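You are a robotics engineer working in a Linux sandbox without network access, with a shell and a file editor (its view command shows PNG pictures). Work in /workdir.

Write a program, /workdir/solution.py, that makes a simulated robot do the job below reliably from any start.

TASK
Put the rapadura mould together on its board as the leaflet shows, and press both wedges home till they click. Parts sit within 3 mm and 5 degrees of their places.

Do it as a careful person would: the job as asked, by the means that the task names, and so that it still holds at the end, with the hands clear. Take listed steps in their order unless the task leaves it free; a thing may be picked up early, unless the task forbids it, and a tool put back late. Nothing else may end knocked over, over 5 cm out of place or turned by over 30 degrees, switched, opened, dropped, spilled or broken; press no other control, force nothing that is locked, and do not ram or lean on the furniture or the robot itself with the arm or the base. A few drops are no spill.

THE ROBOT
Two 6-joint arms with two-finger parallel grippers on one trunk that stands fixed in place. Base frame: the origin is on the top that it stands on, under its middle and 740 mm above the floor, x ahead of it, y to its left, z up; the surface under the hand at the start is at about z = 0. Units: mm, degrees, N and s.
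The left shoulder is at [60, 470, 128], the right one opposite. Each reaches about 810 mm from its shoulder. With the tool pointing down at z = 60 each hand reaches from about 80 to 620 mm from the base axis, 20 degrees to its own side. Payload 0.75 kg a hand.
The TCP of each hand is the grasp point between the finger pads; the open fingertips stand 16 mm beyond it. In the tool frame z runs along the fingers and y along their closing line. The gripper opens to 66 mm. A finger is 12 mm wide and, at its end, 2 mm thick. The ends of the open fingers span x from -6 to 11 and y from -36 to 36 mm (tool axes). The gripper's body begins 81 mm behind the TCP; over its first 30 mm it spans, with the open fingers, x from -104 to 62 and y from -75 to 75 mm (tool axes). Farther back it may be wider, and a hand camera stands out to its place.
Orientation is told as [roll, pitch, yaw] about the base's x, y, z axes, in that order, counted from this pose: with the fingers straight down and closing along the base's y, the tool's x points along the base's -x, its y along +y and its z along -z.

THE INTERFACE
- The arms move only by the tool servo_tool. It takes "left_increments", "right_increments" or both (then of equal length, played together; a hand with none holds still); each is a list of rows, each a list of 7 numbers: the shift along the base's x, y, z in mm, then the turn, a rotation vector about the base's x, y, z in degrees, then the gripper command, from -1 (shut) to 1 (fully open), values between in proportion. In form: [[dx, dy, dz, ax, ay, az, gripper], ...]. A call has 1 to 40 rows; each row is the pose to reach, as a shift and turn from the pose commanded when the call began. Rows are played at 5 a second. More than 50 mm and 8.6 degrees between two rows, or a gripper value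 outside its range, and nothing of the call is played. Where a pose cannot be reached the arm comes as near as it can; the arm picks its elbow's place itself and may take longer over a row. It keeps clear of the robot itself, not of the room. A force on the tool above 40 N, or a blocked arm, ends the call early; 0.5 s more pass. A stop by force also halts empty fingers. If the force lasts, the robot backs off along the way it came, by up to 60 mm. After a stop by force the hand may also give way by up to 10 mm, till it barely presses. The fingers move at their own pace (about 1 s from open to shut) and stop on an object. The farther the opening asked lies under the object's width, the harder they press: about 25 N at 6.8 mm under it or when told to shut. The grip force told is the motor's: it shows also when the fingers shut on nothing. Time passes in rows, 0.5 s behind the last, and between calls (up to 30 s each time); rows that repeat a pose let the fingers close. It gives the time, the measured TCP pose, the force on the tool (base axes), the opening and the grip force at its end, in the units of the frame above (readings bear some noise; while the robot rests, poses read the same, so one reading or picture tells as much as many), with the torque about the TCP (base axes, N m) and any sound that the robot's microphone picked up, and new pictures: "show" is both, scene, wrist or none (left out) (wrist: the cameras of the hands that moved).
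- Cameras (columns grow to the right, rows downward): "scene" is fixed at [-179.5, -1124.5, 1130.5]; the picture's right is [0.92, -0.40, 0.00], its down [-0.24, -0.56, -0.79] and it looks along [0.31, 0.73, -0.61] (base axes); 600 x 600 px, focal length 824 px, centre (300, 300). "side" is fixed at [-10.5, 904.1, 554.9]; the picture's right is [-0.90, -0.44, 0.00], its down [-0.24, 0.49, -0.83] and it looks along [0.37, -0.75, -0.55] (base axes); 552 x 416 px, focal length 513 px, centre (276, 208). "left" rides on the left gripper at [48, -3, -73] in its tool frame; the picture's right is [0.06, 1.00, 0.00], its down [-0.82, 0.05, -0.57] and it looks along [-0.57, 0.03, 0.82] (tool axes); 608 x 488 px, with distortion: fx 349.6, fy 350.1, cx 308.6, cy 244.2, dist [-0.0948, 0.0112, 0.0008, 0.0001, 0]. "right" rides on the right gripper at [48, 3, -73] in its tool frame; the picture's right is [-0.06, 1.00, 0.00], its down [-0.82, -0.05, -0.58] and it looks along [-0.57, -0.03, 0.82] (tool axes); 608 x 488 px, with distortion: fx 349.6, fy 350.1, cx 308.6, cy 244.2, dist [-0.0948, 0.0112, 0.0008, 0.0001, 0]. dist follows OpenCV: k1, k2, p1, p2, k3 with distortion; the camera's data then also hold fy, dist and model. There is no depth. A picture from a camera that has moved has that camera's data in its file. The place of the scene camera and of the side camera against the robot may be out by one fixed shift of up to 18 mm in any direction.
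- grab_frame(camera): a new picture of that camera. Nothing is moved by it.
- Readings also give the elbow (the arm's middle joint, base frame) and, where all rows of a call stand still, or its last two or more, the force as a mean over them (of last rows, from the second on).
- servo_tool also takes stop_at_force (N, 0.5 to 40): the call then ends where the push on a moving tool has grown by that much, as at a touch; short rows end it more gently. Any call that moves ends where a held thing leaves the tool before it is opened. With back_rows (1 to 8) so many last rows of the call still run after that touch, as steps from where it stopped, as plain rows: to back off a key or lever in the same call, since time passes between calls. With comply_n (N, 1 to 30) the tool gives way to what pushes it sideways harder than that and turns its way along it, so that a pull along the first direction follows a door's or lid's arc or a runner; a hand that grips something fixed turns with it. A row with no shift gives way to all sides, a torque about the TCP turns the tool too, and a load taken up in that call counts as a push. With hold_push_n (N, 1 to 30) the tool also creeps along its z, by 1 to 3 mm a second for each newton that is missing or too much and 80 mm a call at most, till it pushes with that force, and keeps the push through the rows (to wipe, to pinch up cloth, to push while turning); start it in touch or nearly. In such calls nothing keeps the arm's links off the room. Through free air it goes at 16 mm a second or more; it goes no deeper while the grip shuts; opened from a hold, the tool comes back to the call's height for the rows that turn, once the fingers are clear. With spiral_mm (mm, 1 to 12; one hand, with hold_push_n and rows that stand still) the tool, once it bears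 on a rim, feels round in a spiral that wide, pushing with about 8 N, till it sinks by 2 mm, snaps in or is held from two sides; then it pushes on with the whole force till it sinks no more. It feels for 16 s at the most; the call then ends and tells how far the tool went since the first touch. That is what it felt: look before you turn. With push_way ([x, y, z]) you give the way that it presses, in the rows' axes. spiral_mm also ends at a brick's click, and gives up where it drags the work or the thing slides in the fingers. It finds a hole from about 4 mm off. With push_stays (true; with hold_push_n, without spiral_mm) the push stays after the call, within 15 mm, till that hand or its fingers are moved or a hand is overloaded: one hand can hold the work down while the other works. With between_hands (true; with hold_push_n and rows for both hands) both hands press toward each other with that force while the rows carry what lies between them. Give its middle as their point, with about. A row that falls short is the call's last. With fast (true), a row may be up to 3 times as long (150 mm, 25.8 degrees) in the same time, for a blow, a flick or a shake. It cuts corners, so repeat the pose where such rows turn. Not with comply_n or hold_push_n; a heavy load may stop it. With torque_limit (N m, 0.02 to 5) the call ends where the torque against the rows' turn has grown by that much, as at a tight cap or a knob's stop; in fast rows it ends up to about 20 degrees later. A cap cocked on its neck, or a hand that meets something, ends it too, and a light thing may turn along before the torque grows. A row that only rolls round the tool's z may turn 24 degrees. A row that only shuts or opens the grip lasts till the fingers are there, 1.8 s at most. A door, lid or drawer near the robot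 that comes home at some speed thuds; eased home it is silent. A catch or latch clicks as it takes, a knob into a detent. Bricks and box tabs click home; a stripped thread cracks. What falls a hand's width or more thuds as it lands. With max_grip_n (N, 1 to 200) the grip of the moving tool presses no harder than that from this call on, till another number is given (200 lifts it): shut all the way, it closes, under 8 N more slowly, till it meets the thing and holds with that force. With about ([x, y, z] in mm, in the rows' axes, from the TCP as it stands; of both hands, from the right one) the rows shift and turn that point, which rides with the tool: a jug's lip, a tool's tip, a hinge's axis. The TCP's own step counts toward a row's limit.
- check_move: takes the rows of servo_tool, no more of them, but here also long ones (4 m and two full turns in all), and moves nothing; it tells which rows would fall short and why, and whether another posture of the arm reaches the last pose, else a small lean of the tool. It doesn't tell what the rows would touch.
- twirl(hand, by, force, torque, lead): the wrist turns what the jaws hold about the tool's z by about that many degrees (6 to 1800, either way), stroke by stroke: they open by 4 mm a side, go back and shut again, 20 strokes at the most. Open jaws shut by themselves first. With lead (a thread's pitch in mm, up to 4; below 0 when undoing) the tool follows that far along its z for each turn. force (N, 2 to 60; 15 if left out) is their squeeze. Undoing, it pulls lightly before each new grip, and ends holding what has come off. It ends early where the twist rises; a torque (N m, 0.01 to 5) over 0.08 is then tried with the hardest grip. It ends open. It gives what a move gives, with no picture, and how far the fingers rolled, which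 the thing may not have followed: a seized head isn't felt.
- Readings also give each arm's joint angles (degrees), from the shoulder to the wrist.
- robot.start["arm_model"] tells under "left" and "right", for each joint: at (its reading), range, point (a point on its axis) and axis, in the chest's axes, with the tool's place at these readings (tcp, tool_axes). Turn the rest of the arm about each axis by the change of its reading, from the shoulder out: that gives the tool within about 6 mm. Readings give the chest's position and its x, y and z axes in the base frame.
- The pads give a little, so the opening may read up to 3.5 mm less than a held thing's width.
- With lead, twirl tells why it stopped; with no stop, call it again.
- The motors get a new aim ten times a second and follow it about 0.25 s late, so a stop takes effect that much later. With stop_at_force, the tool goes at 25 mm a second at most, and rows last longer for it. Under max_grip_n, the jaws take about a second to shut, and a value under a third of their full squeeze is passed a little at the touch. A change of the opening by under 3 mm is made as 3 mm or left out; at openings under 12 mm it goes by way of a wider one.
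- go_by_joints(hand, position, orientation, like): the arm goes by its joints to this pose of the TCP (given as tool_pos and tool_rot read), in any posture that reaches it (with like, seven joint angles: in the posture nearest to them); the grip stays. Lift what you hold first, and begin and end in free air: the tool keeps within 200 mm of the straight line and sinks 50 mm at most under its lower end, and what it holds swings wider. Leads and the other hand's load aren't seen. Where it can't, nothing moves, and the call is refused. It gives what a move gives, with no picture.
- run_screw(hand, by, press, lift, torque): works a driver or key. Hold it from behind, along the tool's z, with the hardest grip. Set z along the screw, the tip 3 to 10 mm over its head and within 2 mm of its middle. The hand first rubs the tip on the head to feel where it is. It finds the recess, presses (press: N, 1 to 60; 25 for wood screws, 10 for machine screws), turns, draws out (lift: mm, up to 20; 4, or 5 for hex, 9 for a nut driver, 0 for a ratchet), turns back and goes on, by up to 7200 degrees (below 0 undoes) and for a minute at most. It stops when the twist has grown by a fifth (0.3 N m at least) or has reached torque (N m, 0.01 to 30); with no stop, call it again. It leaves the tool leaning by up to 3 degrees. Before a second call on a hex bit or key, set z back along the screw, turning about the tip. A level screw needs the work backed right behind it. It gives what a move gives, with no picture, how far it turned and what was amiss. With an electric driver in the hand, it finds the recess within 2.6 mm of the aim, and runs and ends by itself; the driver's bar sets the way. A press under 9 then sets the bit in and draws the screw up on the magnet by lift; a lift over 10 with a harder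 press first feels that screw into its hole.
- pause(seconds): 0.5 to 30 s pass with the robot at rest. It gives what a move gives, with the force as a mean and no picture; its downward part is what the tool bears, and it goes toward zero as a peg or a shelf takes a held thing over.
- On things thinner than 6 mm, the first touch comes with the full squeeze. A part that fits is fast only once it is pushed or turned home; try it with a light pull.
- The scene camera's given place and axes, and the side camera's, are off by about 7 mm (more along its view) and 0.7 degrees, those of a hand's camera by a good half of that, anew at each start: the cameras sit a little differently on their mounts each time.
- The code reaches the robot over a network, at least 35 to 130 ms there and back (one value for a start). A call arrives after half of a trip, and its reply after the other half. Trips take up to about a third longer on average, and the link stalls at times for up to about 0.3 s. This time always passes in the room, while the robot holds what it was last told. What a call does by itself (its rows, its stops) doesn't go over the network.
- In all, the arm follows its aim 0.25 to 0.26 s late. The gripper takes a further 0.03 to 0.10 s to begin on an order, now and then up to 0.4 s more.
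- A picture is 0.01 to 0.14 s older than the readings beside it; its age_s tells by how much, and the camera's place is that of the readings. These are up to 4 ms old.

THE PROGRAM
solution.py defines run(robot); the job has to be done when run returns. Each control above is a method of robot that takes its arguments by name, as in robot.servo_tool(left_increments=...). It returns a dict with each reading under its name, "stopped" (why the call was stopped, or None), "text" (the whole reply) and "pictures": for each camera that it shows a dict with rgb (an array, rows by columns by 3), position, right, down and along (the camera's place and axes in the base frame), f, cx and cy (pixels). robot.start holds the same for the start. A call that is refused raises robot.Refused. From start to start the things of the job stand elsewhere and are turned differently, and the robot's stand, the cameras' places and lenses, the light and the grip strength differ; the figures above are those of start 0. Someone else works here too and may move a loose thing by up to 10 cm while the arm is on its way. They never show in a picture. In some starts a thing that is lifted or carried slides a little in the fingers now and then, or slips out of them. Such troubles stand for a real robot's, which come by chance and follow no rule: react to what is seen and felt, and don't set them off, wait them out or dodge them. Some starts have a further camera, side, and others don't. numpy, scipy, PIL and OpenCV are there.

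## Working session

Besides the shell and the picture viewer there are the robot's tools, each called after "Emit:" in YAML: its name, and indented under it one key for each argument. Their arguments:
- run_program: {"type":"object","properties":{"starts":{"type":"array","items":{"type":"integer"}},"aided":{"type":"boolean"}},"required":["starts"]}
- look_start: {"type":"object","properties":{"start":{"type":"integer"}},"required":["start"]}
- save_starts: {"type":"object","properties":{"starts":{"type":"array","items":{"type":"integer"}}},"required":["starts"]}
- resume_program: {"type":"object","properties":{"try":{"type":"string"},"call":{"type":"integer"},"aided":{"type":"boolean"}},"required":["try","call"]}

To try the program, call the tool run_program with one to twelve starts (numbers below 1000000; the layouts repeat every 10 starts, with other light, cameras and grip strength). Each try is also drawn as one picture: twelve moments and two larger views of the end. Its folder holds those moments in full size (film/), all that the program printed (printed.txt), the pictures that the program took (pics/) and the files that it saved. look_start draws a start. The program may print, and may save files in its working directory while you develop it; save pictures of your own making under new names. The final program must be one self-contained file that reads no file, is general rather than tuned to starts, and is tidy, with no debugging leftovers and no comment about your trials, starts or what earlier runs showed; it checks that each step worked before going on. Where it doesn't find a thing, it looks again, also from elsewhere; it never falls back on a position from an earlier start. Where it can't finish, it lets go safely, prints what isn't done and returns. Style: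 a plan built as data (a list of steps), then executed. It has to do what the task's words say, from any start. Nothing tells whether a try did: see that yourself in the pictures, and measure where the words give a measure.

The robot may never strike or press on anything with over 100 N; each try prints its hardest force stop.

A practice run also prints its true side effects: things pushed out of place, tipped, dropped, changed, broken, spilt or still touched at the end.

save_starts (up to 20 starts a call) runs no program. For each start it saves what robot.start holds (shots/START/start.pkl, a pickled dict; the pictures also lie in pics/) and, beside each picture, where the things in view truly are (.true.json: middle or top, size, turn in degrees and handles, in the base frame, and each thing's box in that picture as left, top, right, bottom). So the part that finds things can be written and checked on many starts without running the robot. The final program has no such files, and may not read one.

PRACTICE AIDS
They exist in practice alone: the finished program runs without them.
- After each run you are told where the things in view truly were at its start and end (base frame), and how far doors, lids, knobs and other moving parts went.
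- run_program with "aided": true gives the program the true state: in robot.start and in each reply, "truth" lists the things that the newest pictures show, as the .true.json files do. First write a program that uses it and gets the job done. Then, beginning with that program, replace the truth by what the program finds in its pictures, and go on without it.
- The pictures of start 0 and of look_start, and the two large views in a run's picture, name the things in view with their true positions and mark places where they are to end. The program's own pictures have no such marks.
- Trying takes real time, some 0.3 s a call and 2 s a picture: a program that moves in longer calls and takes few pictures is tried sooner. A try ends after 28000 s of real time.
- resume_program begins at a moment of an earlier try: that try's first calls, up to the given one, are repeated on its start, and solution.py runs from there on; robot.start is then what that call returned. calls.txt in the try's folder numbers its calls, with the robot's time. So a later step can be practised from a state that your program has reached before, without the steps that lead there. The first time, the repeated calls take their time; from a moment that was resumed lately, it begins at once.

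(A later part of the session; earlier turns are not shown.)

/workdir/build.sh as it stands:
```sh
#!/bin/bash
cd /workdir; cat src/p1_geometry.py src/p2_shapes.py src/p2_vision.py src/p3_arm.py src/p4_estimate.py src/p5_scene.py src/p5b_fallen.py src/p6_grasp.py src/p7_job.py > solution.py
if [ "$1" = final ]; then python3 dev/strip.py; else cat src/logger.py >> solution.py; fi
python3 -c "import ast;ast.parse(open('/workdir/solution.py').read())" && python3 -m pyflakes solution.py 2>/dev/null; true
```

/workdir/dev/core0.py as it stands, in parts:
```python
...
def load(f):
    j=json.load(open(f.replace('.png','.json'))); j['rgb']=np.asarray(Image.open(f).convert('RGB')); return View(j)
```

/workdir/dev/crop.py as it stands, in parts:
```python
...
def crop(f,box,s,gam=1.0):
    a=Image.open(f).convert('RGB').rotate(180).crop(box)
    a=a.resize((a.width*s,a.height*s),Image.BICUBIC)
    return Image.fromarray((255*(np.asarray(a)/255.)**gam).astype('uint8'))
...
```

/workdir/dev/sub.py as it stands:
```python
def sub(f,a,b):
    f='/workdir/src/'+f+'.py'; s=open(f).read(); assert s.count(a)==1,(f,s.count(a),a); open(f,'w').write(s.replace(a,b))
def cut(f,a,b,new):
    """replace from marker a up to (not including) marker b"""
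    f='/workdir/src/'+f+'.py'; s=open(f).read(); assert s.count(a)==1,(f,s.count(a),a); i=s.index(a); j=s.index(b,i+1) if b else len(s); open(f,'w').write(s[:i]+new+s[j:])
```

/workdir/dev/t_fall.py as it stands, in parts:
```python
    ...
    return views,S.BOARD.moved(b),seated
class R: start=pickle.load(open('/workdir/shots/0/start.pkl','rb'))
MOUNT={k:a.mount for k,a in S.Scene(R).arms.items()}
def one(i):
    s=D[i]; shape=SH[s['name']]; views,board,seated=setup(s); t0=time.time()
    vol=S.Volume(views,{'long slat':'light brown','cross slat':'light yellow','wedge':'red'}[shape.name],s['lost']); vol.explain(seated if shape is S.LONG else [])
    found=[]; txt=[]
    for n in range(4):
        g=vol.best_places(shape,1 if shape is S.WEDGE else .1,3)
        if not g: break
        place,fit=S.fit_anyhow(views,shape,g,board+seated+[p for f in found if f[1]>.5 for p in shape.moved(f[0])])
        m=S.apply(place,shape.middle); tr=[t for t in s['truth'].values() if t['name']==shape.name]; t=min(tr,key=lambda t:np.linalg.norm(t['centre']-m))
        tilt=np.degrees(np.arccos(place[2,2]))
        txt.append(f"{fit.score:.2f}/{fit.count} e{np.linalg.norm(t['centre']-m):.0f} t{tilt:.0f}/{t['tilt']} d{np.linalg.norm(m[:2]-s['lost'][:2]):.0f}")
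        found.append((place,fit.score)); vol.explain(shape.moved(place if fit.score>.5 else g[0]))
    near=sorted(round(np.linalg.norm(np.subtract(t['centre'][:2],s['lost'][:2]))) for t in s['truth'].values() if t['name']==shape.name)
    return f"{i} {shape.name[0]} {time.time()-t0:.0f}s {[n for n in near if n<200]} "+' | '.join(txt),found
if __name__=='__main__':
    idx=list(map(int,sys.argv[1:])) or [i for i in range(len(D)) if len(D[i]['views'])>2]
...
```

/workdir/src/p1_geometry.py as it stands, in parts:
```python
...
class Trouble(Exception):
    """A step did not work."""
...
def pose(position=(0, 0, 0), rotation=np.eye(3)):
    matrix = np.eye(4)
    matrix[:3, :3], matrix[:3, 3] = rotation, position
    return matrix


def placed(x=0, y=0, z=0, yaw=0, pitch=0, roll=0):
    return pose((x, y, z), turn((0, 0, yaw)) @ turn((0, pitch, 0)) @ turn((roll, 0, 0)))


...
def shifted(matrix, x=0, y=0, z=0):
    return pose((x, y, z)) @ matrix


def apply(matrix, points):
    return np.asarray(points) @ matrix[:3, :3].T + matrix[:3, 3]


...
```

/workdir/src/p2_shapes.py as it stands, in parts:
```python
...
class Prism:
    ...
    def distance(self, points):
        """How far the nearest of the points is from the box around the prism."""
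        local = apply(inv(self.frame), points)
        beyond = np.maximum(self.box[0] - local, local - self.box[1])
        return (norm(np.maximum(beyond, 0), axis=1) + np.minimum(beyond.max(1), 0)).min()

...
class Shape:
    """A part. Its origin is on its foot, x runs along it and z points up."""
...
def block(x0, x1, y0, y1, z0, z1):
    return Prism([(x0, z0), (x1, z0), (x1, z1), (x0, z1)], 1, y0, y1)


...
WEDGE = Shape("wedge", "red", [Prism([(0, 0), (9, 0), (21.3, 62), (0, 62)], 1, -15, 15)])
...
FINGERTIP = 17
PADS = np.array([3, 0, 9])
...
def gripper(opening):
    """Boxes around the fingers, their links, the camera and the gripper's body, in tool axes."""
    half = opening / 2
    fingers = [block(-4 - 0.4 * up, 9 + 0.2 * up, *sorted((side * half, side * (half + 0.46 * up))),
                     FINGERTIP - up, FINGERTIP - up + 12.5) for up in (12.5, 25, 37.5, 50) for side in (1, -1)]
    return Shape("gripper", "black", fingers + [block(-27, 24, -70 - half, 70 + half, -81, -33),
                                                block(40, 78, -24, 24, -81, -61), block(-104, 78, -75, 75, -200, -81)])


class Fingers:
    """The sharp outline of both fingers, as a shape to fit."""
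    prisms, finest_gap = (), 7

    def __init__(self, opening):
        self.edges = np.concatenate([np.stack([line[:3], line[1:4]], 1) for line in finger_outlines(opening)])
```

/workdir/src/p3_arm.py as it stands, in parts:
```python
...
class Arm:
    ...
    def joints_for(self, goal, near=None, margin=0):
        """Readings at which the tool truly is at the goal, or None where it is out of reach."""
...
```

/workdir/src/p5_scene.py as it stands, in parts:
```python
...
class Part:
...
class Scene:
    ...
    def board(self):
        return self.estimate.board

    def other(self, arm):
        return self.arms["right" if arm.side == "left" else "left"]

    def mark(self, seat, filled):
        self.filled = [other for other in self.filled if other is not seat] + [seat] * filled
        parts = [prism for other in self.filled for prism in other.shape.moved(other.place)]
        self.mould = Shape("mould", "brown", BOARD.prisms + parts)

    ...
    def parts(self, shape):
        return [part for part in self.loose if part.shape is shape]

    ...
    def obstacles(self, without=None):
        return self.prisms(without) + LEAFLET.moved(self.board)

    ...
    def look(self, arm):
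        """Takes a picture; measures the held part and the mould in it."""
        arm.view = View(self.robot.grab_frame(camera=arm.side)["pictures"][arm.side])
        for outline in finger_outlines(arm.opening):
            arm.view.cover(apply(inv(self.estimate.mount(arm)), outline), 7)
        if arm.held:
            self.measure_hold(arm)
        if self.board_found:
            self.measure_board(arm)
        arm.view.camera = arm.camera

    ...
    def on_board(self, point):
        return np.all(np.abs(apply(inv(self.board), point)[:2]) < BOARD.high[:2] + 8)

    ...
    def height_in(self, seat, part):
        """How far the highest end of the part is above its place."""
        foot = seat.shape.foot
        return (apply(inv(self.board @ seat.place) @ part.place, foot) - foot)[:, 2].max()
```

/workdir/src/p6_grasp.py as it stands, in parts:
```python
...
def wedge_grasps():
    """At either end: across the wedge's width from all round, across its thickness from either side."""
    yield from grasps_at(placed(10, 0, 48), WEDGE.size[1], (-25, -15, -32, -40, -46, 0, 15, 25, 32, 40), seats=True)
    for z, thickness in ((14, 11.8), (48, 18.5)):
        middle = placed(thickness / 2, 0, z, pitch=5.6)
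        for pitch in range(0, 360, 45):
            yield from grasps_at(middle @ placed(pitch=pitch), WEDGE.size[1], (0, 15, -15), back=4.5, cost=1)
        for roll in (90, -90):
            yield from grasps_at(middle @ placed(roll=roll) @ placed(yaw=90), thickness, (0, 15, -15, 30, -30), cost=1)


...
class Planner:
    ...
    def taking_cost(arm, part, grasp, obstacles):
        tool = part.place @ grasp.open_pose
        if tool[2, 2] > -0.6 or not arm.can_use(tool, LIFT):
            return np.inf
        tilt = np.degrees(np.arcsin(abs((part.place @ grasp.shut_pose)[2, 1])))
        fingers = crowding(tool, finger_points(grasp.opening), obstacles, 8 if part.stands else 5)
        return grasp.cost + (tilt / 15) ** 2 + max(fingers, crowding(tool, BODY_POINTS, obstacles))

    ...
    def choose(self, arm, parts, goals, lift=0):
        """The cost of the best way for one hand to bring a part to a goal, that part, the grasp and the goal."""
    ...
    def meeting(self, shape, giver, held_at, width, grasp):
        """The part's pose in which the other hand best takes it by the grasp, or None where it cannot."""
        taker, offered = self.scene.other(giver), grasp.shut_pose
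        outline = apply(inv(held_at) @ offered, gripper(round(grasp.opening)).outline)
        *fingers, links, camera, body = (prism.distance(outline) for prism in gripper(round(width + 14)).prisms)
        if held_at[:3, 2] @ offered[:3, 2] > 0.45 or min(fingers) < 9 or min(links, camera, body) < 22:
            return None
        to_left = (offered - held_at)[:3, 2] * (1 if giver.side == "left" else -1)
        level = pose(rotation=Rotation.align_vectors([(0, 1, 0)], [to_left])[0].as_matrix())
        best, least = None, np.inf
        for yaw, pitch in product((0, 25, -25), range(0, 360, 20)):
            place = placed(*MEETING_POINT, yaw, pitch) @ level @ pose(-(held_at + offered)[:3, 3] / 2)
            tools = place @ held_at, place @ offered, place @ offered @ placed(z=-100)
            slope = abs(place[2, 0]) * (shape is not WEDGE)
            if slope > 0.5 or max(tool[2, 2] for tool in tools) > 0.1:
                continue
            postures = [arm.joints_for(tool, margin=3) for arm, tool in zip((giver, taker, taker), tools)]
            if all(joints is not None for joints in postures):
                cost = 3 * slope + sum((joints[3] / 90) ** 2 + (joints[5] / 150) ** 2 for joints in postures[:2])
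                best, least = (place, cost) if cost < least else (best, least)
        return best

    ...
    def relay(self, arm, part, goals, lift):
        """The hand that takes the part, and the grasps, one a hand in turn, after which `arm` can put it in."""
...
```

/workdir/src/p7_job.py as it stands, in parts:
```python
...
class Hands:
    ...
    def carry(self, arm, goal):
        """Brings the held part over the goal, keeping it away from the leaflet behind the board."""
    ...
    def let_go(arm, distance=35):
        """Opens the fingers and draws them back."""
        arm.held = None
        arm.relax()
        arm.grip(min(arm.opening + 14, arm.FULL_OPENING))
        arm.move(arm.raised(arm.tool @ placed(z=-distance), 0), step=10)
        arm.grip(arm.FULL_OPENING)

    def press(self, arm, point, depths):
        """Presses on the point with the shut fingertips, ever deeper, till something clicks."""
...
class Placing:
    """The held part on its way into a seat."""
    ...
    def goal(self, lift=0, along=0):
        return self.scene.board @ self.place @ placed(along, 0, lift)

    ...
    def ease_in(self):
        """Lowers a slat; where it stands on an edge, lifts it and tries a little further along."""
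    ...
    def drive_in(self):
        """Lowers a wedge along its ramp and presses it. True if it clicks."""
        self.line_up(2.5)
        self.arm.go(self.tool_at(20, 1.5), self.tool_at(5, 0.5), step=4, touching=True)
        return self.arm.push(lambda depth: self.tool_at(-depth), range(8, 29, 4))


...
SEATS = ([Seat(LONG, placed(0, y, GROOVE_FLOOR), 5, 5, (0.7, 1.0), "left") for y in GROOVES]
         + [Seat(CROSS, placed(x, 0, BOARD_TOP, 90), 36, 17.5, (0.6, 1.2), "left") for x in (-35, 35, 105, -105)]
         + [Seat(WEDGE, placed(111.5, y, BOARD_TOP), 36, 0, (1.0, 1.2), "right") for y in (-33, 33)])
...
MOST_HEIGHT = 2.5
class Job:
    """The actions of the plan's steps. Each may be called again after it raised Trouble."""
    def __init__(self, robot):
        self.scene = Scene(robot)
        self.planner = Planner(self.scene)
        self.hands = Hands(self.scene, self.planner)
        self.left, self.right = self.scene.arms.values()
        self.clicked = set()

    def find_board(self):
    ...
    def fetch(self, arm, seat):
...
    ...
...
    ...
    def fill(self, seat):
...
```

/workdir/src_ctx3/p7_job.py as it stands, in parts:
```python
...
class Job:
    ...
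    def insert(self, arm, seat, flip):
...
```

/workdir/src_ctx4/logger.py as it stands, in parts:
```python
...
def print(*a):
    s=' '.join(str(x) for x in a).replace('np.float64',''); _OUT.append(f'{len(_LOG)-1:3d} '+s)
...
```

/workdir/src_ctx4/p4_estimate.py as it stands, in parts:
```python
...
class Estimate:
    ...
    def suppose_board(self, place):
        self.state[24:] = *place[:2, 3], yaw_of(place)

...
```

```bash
                          (self.right, hand(200, 0, 170, 180)), (self.right, hand(150, 20, 170, 0, 15))):
            self.hands.view(arm, self.scene.board @ goal)

    def search_around(self, missed):
        """Looks from several sides at where a part was missed."""
        point, views = np.array([*missed.middle[:2], 30]), []
        for bearing in (0, 90, 180, 270, 45, 225, 135, 315):
            arm = self.hands.look_at(self.left if point[1] > 50 else self.right, point, bearing, 300)
            views += [arm.view] if arm else []
            if len(views) == 5:
                break
        if len(views) > 2:
            self.scene.spot_fallen(views, missed)

    def survey(self, shape):
        """The loose parts of a kind that may be taken next. Where some are missing, looks for them anew."""
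        scene = self.scene
        wanted = sum(seat.shape is shape and seat not in scene.filled for seat in SEATS)
        if len(scene.parts(shape)) != wanted:
            scene.loose = [part for part in scene.loose if part.shape is not shape or not part.stands]
            for missed in reversed(scene.missed):
                if missed.shape is shape and len(scene.parts(shape)) < wanted:
                    self.search_around(missed)
            side, goals = VIEWS[shape]
            for goal in goals:
                if len(scene.parts(shape)) < wanted:
                    self.hands.view(scene.arms[side], goal)
                    scene.spot(scene.arms[side], shape)
            for x, y in TABLE_SPOTS:
                if not scene.parts(shape):
                    self.search_around(Part(shape, placed(x, y)))
            print('  found', shape.name, [(*part.middle.round(), round(yaw_of(part.place))) for part in scene.parts(shape)])  # dev
        parts = scene.parts(shape)
        if not parts:
            raise Trouble(f"no loose {shape.name} is to be seen")
        if len(parts) == wanted:
            scene.missed = [missed for missed in scene.missed if missed.shape is not shape]
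        fallen = [part for part in parts if not part.stands]
        return [max(fallen, key=lambda part: part.middle[2])] if fallen else parts

    def bring_near(self, parts):
        """Has the right hand stand a cross slat where the left one reaches it."""
        choices = [self.planner.choose(self.right, [part], self.planner.free_spots(CROSS, WITHIN_BOTH_REACHES, part))
                   for part in parts]
        cost, part, grasp, spot = min(choices, key=lambda choice: choice[0])
        if cost < Planner.FAIR:
            print('  stage', part.middle, spot[:3, 3], yaw_of(spot), nudge_of(grasp.open_pose @ DOWN), cost)  # dev
            self.hands.take(self.right, part, grasp)
            self.hands.set_down(self.right, spot)

    def fetch(self, arm, seat):
        """Gets a part into the hand, held so that it can go into the seat."""
        goals = [self.scene.board @ place for place in seat.places]
        parts = self.survey(seat.shape)
        cost, part, grasp, _ = self.planner.choose(arm, parts, goals, seat.release)
        if seat.shape is CROSS and cost > Planner.EASY:
            self.bring_near(parts)
            parts = self.survey(CROSS)
            cost, part, grasp, _ = self.planner.choose(arm, parts, goals, seat.release)
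        for awkward in parts if cost > Planner.FAIR else ():
            holder, grasps = self.planner.relay(arm, awkward, goals, seat.release)
            if holder:
                print('  relay', holder.side, awkward.middle, [(g.shut_pose[:3, 3].round().tolist(), g.shut_pose[:3, 2].round(1).tolist()) for g in grasps])  # dev
                self.hands.take(holder, awkward, grasps[0])
                for offered in grasps[1:]:
                    self.hands.hand_over(holder, offered)
                    holder = self.scene.other(holder)
                return
        if not part:
            self.scene.doubt(parts[0])
            raise Trouble(f"no {seat.shape.name} can be reached")
        print('  chose', part.middle, nudge_of(grasp.open_pose @ DOWN), round(cost, 1))  # dev
        self.hands.take(arm, part, grasp)

    def inspect(self, seat):
        """The part that lies in or on the seat, seen from the side, or None."""
        point = apply(self.scene.board @ seat.place, seat.shape.middle)
        across = {LONG: 180, CROSS: 90, WEDGE: -110}[seat.shape]
        for bearing, distance in ((across, 190), (across + 35, 210), (across - 35, 230), (across + 180, 230)):
            arm = self.hands.look_at(self.scene.arms[seat.side], point, bearing, distance)
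            part = arm and self.scene.in_seat(arm, seat)
            if part:
                return part
        return None

    def finish_seat(self, seat):
        """Looks at the seat, presses its part down where that is needed, and notes the outcome. True if all is well."""
        scene, arm = self.scene, self.scene.arms[seat.side]
        scene.mark(seat, False)
        part = self.inspect(seat)
        if part and seat.shape is WEDGE and seat not in self.clicked:
            if self.hands.press(arm, apply(part.place, (9, 0, WEDGE.high[2])), range(8, 45, 4)):
                self.clicked.add(seat)
            part = self.inspect(seat)
        elif part and MOST_HEIGHT < scene.height_in(seat, part) < seat.gate - 2:
            self.hands.press(arm, apply(part.place, (0, 0, seat.shape.high[2])), (0, 10))
            part = self.inspect(seat)
        if part and (seat in self.clicked if seat.shape is WEDGE else scene.height_in(seat, part) < MOST_HEIGHT):
            scene.mark(seat, True)
        elif part:
            scene.loose.append(part)
        return seat in scene.filled

    def fill(self, seat):
        arm = self.scene.arms[seat.side]
        self.fetch(arm, seat)
        placing = Placing(self.scene, arm, seat)
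        self.hands.carry(arm, placing.goal())
        if seat.shape is not WEDGE:
            placing.ease_in()
        elif placing.drive_in():
            self.clicked.add(seat)
        self.hands.let_go(arm)
        if not self.finish_seat(seat):
            self.scene.missed.append(Part(seat.shape, self.scene.board @ seat.place))
            raise Trouble(f"the {seat.shape.name} is not home in its seat")

    def clear_hands(self):
        for arm in (self.left, self.right):
            self.hands.park(arm)

    def empty_hands(self):
        """Gets both hands clear of whatever they touch, and sets down what they hold."""
        for arm in sorted((self.left, self.right), key=lambda arm: bool(arm.held)):
            if arm.held and not self.scene.other(arm).held:
                self.hands.lift(arm)
                self.hands.set_down(arm, self.planner.resting_place(arm))
            else:
                self.hands.let_go(arm)
            if arm.lost:
                self.scene.doubt(arm.lost)
                arm.lost = None

    def recover(self, seat):
        """After trouble: empties the hands, and finds out how the seat and the slats that lie free in theirs are."""
        scene = self.scene
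        self.empty_hands()
        for filled in [other for other in scene.filled if other.shape is scene.filled[-1].shape]:
            if filled.shape is not WEDGE and not self.finish_seat(filled):
                scene.missed.append(Part(filled.shape, scene.board @ filled.place))
        if seat and not any(scene.on_board(part.middle) for part in scene.parts(seat.shape)):
            self.finish_seat(seat)


# ---------------------------------------------------------------- the plan

@dataclass(eq=False)
class Step:
    """A step with a seat is done as long as that seat is filled; any other, once it has run."""
    name: str
    action: callable
    arguments: tuple = ()
    seat: Seat = None


def filling_steps(shape, wording):
    seats = [seat for seat in SEATS if seat.shape is shape]
    return [Step(wording.format(number), Job.fill, (seat,), seat) for number, seat in enumerate(seats, 1)]


PLAN = [Step("find the board", Job.find_board),
        Step("find the wedges", Job.survey, (WEDGE,)),
        Step("find the cross slats", Job.survey, (CROSS,)),
        *filling_steps(LONG, "stand long slat {} in its groove"),
        *filling_steps(CROSS, "lay cross slat {} into its notches"),
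        *filling_steps(WEDGE, "press wedge {} home"),
        Step("clear the hands", Job.clear_hands)]
ATTEMPTS = 6


def run(robot):
    job, have_run, failures, upset = Job(robot), set(), Counter(), False

    def steps_left():
        return [step for step in PLAN if not (step.seat in job.scene.filled if step.seat else step in have_run)]

    while steps_left() and max(failures.values(), default=0) < ATTEMPTS:
        step = steps_left()[0]
        print('recover' if upset else step.name)  # dev
        try:
            if upset:
                job.recover(step.seat)
                upset = False
            else:
                step.action(job, *step.arguments)
                have_run.add(step)
        except (Trouble, robot.Refused) as trouble:
            print(f"{step.name}: TROUBLE {trouble}")
            failures[step] += 1
            upset = True
    if not steps_left():
        print("The mould is together, and both wedges have clicked.")
        return
    for last_step in (job.empty_hands, job.empty_hands, job.clear_hands):
        try:
            last_step()
        except (Trouble, robot.Refused) as trouble:
            print(f"letting go: {trouble}")
    print("Not done:", "; ".join(step.name for step in steps_left()))
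E
python3 - <<'E'
import sys; sys.path.insert(0,'/workdir/dev')
from sub import *
sub('p5_scene','''    @property
    def places(self):''','''    @property
    def release(self):
        """How high above its place the part may be let go."""
        return max(self.gate - 4, 0)

    @property
    def places(self):''')
E
./build.sh; python3 -c "import solution"; python3 --version
```

```text
Python 3.13.15
```

```bash
cd /workdir; python3 - <<'E'
import sys; sys.path.insert(0,'/workdir/dev')
from sub import *
sub('p7_job',"if arm.held and not self.scene.other(arm).held:","if arm.held:")
cut('p7_job','    def finish_seat','    def fill(self','''    def finish_slat(self, seat):
        """Looks at a slat's seat and presses down a slat that hangs in it. True if that is home."""
        scene = self.scene
        part = self.inspect(seat)
        if part and MOST_HEIGHT < scene.height_in(seat, part) < seat.gate - 2:
            self.hands.press(self.left, apply(part.place, (0, 0, seat.shape.high[2])), (0, 10))
            part = self.inspect(seat)
        if part and scene.height_in(seat, part) > MOST_HEIGHT:
            scene.loose.append(part)
            return False
        return part is not None

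    def finish_wedge(self, seat):
        """Looks at a wedge's seat and presses a wedge that stands in it. True if that clicks."""
        part = self.inspect(seat)
        if part and not self.hands.press(self.right, apply(part.place, (9, 0, WEDGE.high[2])), range(8, 45, 4)):
            self.scene.loose.append(self.inspect(seat) or part)
            return False
        return part is not None

    def finish(self, seat):
        """Notes whether the seat is filled, after a last push where that is needed."""
        self.scene.mark(seat, False)
        self.scene.mark(seat, self.finish_wedge(seat) if seat.shape is WEDGE else self.finish_slat(seat))

''')
cut('p7_job','    def fill(self','    def clear_hands','''    def fill(self, seat):
        scene, arm = self.scene, self.scene.arms[seat.side]
        self.fetch(arm, seat)
        placing = Placing(scene, arm, seat)
        self.hands.carry(arm, placing.goal())
        if seat.shape is WEDGE:
            scene.mark(seat, placing.drive_in())
        else:
            placing.ease_in()
        self.hands.let_go(arm)
        if seat not in scene.filled:
            self.finish(seat)
        if seat not in scene.filled:
            scene.missed.append(Part(seat.shape, scene.board @ seat.place))
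            raise Trouble(f"the {seat.shape.name} is not home in its seat")

''')
cut('p7_job','        for filled in [other','\n\n# ------','''        for other in [other for other in scene.filled if other.shape is scene.filled[-1].shape is not WEDGE]:
            self.finish(other)
            if other not in scene.filled:
                scene.missed.append(Part(other.shape, scene.board @ other.place))
        if seat and not any(scene.on_board(part.middle) for part in scene.parts(seat.shape)):
            self.finish(seat)
''')
sub('p7_job',"        self.clicked = set()\n","")
E
./build.sh; cat > dev/t_relay.py <<'E'
from lib import *
sys.path.insert(0,'/workdir'); import solution as S, builtins
from multiprocessing import Pool
class R: start=pickle.load(open('/workdir/shots/0/start.pkl','rb'))
def one(i):
    rng=np.random.default_rng(i); j=S.Job(R); sc=j.scene
    sc.estimate.suppose_board(S.placed(rng.choice([320,370]),150,0,-90)); sc.board_found=True
    shape=(S.LONG,S.CROSS,S.WEDGE)[i%3]; seats=[s for s in S.SEATS if s.shape is shape]; seat=seats[rng.integers(len(seats))]
    for s in S.SEATS[:S.SEATS.index(seat)]: sc.mark(s,True)
    while True:
        if shape is S.LONG: x,y=rng.uniform(180,460),rng.uniform(100,560)
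        elif shape is S.CROSS: x,y=rng.uniform(100,470),rng.uniform(-220,100)
        else: x,y=rng.uniform(250,560),rng.uniform(-220,60)
        att=rng.integers(4 if shape is S.WEDGE else 2 if shape is S.LONG else 3)
        rot=[S.placed(roll=90),S.placed(roll=-90),S.placed(pitch=-90) if shape is S.WEDGE else S.placed(roll=180),S.placed(pitch=78.8)][att]
        P=S.placed(x,y,0,rng.uniform(0,360))@rot@S.pose(-shape.middle); P=S.shifted(P,z=-S.apply(P,shape.corners)[:,2].min())
        part=S.Part(shape,P)
        if min(p.distance(S.apply(P,shape.outline)) for p in sc.obstacles())>8: break
    sc.loose.append(part); arm=sc.arms[seat.side]; goals=[sc.board@p for p in seat.places]; t0=time.time()
    cost,_,g,_=j.planner.choose(arm,[part],goals,seat.release); txt=f'{i} {shape.name[0]} att{att} ({x:.0f},{y:.0f}) direct {cost:.0f}'
    if cost>30:
        h,gs=j.planner.relay(arm,part,goals,seat.release)
        txt+=f' {h and h.side} '+' '.join(f"{g.shut_pose[:3,3].round().astype(int).tolist()}{g.shut_pose[:3,2].round(1).tolist()}".replace(' ','').replace('-0.0','0').replace('0.0','0') for g in gs)
        if h:
            txt+=f' take {j.planner.taking_cost(h,part,gs[0],sc.obstacles(part)):.0f}'
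            for a,b in zip(gs,gs[1:]):
                M=j.planner.meeting(shape,h,a.shut_pose,a.width,b); o=sc.other(h)
                txt+=f' {h.joints_for(M@a.shut_pose)[3:].round().astype(int)}{o.joints_for(M@b.shut_pose)[3:].round().astype(int)}'.replace('  ',' '); h=o
    return txt+f' {time.time()-t0:.0f}s'
if __name__=='__main__':
    with Pool(2) as p:
        for t in p.imap(one,range(*map(int,sys.argv[1:]))): print(t,flush=True)
E
cd dev; time python3 t_relay.py 0 30
```

```text
0 l att0 (332,530) direct 80 left [3,14,20][0,-1.0,0] [73,-14,20][0,1.0,0] [-58,0,36][0,0,-1.0] take 2 [128 57 -55][119 59 -47] [43 78 14][ -6 30 -82] 1s
1 c att2 (452,-174) direct 80 right [36,0,4][0,0,1.0] [-36,0,34][0,0,-1.0] take 1 [119 60 -47][128 57 124] 1s
2 w att0 (476,-167) direct 80 right [10,9,51][0,-1.0,0] [6,-9,12][0,0.9,0.5] [9,0,57][-0.3,0,-1.0] take 1 [104 46 61][98 45 70] [ 71 42 -76][68 44 12] 4s
3 l att1 (246,469) direct 80 left [3,-14,20][0,1.0,0] [73,14,20][0,-1.0,0] [-58,0,36][0,0,-1.0] take 2 [128 57 -55][119 59 -47] [ -6 30 -82][43 78 14] 1s
4 c att1 (346,-177) direct 80 right [34,-14,18][-0.3,1.0,0] [-44,0,34][0.3,0,-1.0] take 7 [ 36  32 -109][49 78 -1] 2s
5 w att2 (500,-76) direct 19 0s
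6 l att0 (182,550) direct 80 left [3,14,20][0,-1.0,0] [73,-14,20][0,1.0,0] [-58,0,36][0,0,-1.0] take 2 [128 57 -55][119 59 -47] [43 78 14][ -6 30 -82] 1s
7 c att0 (423,-218) direct 80 right [34,14,18][-0.3,-1.0,0] [-44,0,34][0.3,0,-1.0] take 7 [49 78 0][ 37  33 -110] 2s
8 w att2 (556,-131) direct 80 None  0s
9 l att1 (436,496) direct 80 left [3,-14,20][0,1.0,0] [73,14,20][0,-1.0,0] [-58,0,36][0,0,-1.0] take 2 [128 57 -55][119 59 -47] [ -6 30 -82][43 78 14] 1s
10 c att0 (150,0) direct 80 right [34,14,18][-0.3,-1.0,0] [-44,0,34][0.3,0,-1.0] take 7 [49 78 0][ 37  33 -110] 1s
11 w att0 (538,-200) direct 80 right [10,9,51][0,-1.0,0] [6,-9,12][0,0.9,0.5] [7,0,57][0,0,-1.0] take 1 [104 46 61][98 45 70] [ 73 55 -79][71 57 17] 4s
12 l att0 (245,408) direct 80 left [3,14,20][0,-1.0,0] [73,-14,20][0,1.0,0] [-58,0,36][0,0,-1.0] take 2 [128 57 -55][119 59 -47] [43 78 14][ -6 30 -82] 1s
13 c att0 (130,-80) direct 80 right [34,14,18][-0.3,-1.0,0] [-44,0,34][0.3,0,-1.0] take 7 [49 78 0][ 37  33 -110] 1s
14 w att3 (395,-60) direct 80 right [-4,0,45][0.9,0,0.4] [17,0,6][-0.9,0,0.4] [9,0,57][-0.3,0,-1.0] take 17 [88 48 88][ 81 50 -83] [ 47 45 114][ 45 48 117] 51s
15 l att0 (308,549) direct 80 left [3,14,20][0,-1.0,0] [73,-14,20][0,1.0,0] [-58,0,36][0,0,-1.0] take 2 [128 57 -55][119 59 -47] [43 78 14][ -6 30 -82] 1s
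16 c att1 (259,-190) direct 80 right [34,-14,18][-0.3,1.0,0] [-44,0,34][0.3,0,-1.0] take 7 [ 36  32 -109][49 78 -1] 1s
17 w att1 (370,-100) direct 80 right [10,-9,51][0,1.0,0] [5,6,7][0,-0.9,0.5] [9,0,57][-0.3,0,-1.0] take 1 [101 52 82][ 94 52 -89] [ 82 72 117][ 80  73 -144] 4s
18 l att0 (338,396) direct 80 left [3,14,20][0,-1.0,0] [73,-14,20][0,1.0,0] [-58,0,36][0,0,-1.0] take 2 [128 57 -55][119 59 -47] [43 78 14][ -6 30 -82] 1s
19 c att2 (443,-132) direct 80 right [36,0,4][0,0,1.0] [-36,0,34][0,0,-1.0] take 1 [119 60 -47][128 57 124] 1s
20 w att0 (393,-186) direct 80 right [10,9,51][0,-1.0,0] [6,-9,12][0,0.9,0.5] [9,0,57][-0.3,0,-1.0] take 1 [104 46 61][98 45 70] [ 71 42 -76][68 44 12] 4s
21 l att0 (254,391) direct 80 left [3,14,20][0,-1.0,0] [73,-14,20][0,1.0,0] [-58,0,36][0,0,-1.0] take 2 [128 57 -55][119 59 -47] [43 78 14][ -6 30 -82] 1s
22 c att0 (174,-192) direct 80 right [-34,14,18][0.3,-1.0,0] [44,0,34][-0.3,0,-1.0] take 7 [ 30  31 -106][48 74 -4] 2s
23 w att2 (449,-184) direct 80 right [22,0,44][-1.0,0,0.1] [-6,0,8][0.8,0,0.6] [9,0,57][-0.3,0,-1.0] take 1 [ 86 51 -87][82 53 99] [ 97 66 -60][ 95 67 -58] 1s
24 l att1 (340,502) direct 80 left [3,-14,20][0,1.0,0] [73,14,20][0,-1.0,0] [-58,0,36][0,0,-1.0] take 2 [128 57 -55][119 59 -47] [ -6 30 -82][43 78 14] 1s
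25 c att1 (100,-151) direct 80 right [34,-14,18][-0.3,1.0,0] [-44,0,34][0.3,0,-1.0] take 7 [ 36  32 -109][49 78 -1] 1s
26 w att1 (323,-201) direct 80 right [10,-9,51][0,1.0,0] [5,6,7][0,-0.9,0.5] [9,0,57][-0.3,0,-1.0] take 1 [101 52 82][ 94 52 -89] [ 82 72 117][ 80  73 -144] 4s
27 l att0 (262,534) direct 80 left [3,14,20][0,-1.0,0] [73,-14,20][0,1.0,0] [-58,0,36][0,0,-1.0] take 2 [128 57 -55][119 59 -47] [43 78 14][ -6 30 -82] 1s
28 c att0 (402,-197) direct 80 right [34,14,18][-0.3,-1.0,0] [-44,0,34][0.3,0,-1.0] take 7 [49 78 0][ 37  33 -110] 2s
29 w att2 (407,-75) direct 80 right [22,0,44][-1.0,0,0.1] [-6,0,8][0.8,0,0.6] [9,0,57][-0.3,0,-1.0] take 1 [ 86 51 -87][82 53 99] [ 97 66 -60][ 95 67 -58] 1s
real	1m1.775s
user	1m40.804s
sys	0m0.140s
```

```bash
cd /workdir; ls runs/016_start32/film | head -20; python3 - <<'E'
from PIL import Image
import numpy as np
ims=[]
for f,box in (('start0/pics/000_side.png',None),):
    im=Image.open('shots/0/pics/000_side.png').convert('RGB'); a=(255*(np.asarray(im)/255.)**0.5).astype('uint8'); im=Image.fromarray(a).crop((120,0,480,260)).resize((1080,780),Image.BICUBIC); im.save('v/m.png')
E
```

```text
00_0s.png
01_25s.png
02_53s.png
03_77s.png
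04_99s.png
05_127s.png
06_153s.png
07_194s.png
08_241s.png
09_305s.png
10_377s.png
11_455s.png
```

View /workdir/v/m.png

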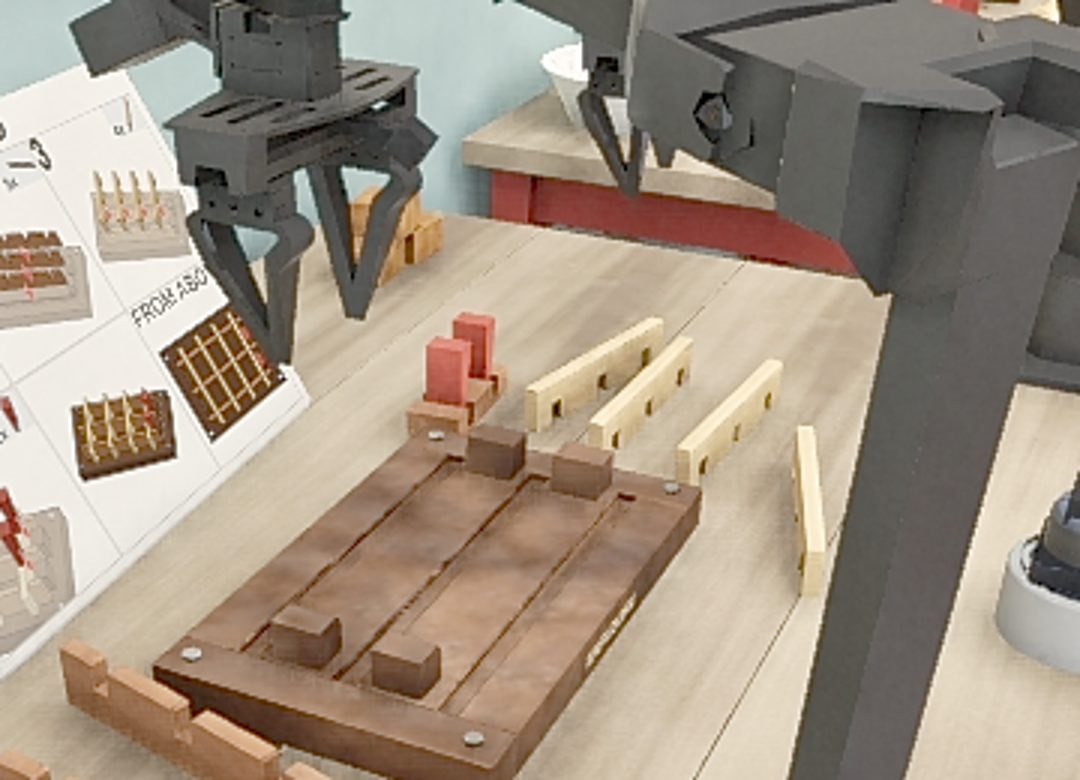

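```bash
cd /workdir; python3 - <<'E'
import sys; sys.path.insert(0,'/workdir/dev')
from sub import *
cut('p2_shapes','    """Boxes around the fingers, their links','class Fingers','''    """Boxes around the fingers, and then around their roots, their rail and the cameras, in tool axes."""
    half = opening / 2
    fingers = [block(-4 - 0.4 * up, 9 + 0.2 * up, *sorted((side * half, side * (half + 0.46 * up))),
                     FINGERTIP - up, FINGERTIP - up + 12.5) for up in (12.5, 25, 37.5, 50) for side in (1, -1)]
    return Shape("gripper", "black", fingers + [
        block(-27, 24, -36 - half, 36 + half, -81, -33), block(-30, 30, -75, 75, -115, -81),
        block(40, 78, -24, 24, -81, -61), block(-104, 78, -32, 32, -200, -81)])


''')
sub('p6_grasp','''        *fingers, links, camera, body = (prism.distance(outline) for prism in gripper(round(width + 14)).prisms)
        if held_at[:3, 2] @ offered[:3, 2] > 0.45 or min(fingers) < 9 or min(links, camera, body) < 22:
            return None
''','''        gaps = [prism.distance(outline) for prism in gripper(round(width + 14)).prisms]
        if min(gaps[:8]) < 10 or min(gaps[8:]) < 20:
            return None
''')
sub('p6_grasp','''        taker, offered = self.scene.other(giver), grasp.shut_pose
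''','''        taker, offered = self.scene.other(giver), grasp.shut_pose
        if held_at[:3, 2] @ offered[:3, 2] > 0.45 or norm(apply(held_at, PADS) - apply(offered, PADS)) < 25:
            return None
''')
sub('p6_grasp',"WEDGE.size[1], (0, 15, -15), back=4.5, cost=1)","WEDGE.size[1], (0, 15, -15), (0, 10, -10), back=4.5, cost=1)")
E
./build.sh; cd dev; time python3 t_relay.py 0 15
```

```text
0 l att0 (332,530) direct 80 left [3,14,20][0,-1.0,0] [73,-14,20][0,1.0,0] [-3,0,36][0,0,-1.0] take 2 [128 57 -55][119 59 -47] [44 74 11][ 0 30 -90] 1s
1 c att2 (452,-174) direct 80 right [36,0,4][0,0,1.0] [-36,0,34][0,0,-1.0] take 1 [119 60 -47][128 57 124] 1s
2 w att0 (476,-167) direct 80 right [10,9,51][0,-1.0,0] [5,-8,9][0,1.0,0.3] [9,0,57][-0.3,0,-1.0] take 1 [114 57 90][107 57 -81] [ 54 31 107][49 35 16] 2s
3 l att1 (246,469) direct 80 left [3,-14,20][0,1.0,0] [73,14,20][0,-1.0,0] [-3,0,36][0,0,-1.0] take 2 [128 57 -55][119 59 -47] [ 37  42 -146][39 50 29] 1s
4 c att1 (346,-177) direct 80 right [36,-14,18][0,1.0,0] [-36,0,34][0,0,-1.0] take 3 [44 74 11][ 0 30 -90] 1s
5 w att2 (500,-76) direct 19 0s
6 l att0 (182,550) direct 80 left [3,14,20][0,-1.0,0] [73,-14,20][0,1.0,0] [-3,0,36][0,0,-1.0] take 2 [128 57 -55][119 59 -47] [44 74 11][ 0 30 -90] 1s
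7 c att0 (423,-218) direct 80 right [36,14,18][0,-1.0,0] [-36,0,34][0,0,-1.0] take 3 [ 37  42 -146][39 50 29] 1s
8 w att2 (556,-131) direct 80 right [23,0,50][-1.0,0,0.1] [2,0,1][0.1,0,1.0] [9,0,57][-0.3,0,-1.0] take 16 [ 41 45 117][ 39 48 121] [117 55 44][117 55 44] 1s
9 l att1 (436,496) direct 80 left [3,-14,20][0,1.0,0] [73,14,20][0,-1.0,0] [-3,0,36][0,0,-1.0] take 2 [128 57 -55][119 59 -47] [ 37  42 -146][39 50 29] 1s
10 c att0 (150,0) direct 80 right [34,14,18][-0.3,-1.0,0] [-36,0,34][0,0,-1.0] take 7 [-28 31 107][45 58 12] 1s
11 w att0 (538,-200) direct 80 right [10,9,51][0,-1.0,0] [5,-8,9][0,1.0,0.3] [7,0,57][0,0,-1.0] take 1 [114 57 90][107 57 -81] [56 43 99][52 45 18] 2s
12 l att0 (245,408) direct 80 left [3,14,20][0,-1.0,0] [73,-14,20][0,1.0,0] [-3,0,36][0,0,-1.0] take 2 [128 57 -55][119 59 -47] [44 74 11][ 0 30 -90] 1s
13 c att0 (130,-80) direct 80 right [34,14,18][-0.3,-1.0,0] [-36,0,34][0,0,-1.0] take 7 [-28 31 107][45 58 12] 1s
14 w att3 (395,-60) direct 80 left [-8,0,12][1.0,0,-0.1] [9,0,57][-0.3,0,-1.0] take 27 [ 54 87 112][ 53 36 -37] 45s
real	0m52.945s
user	1m1.537s
sys	0m0.115s
```

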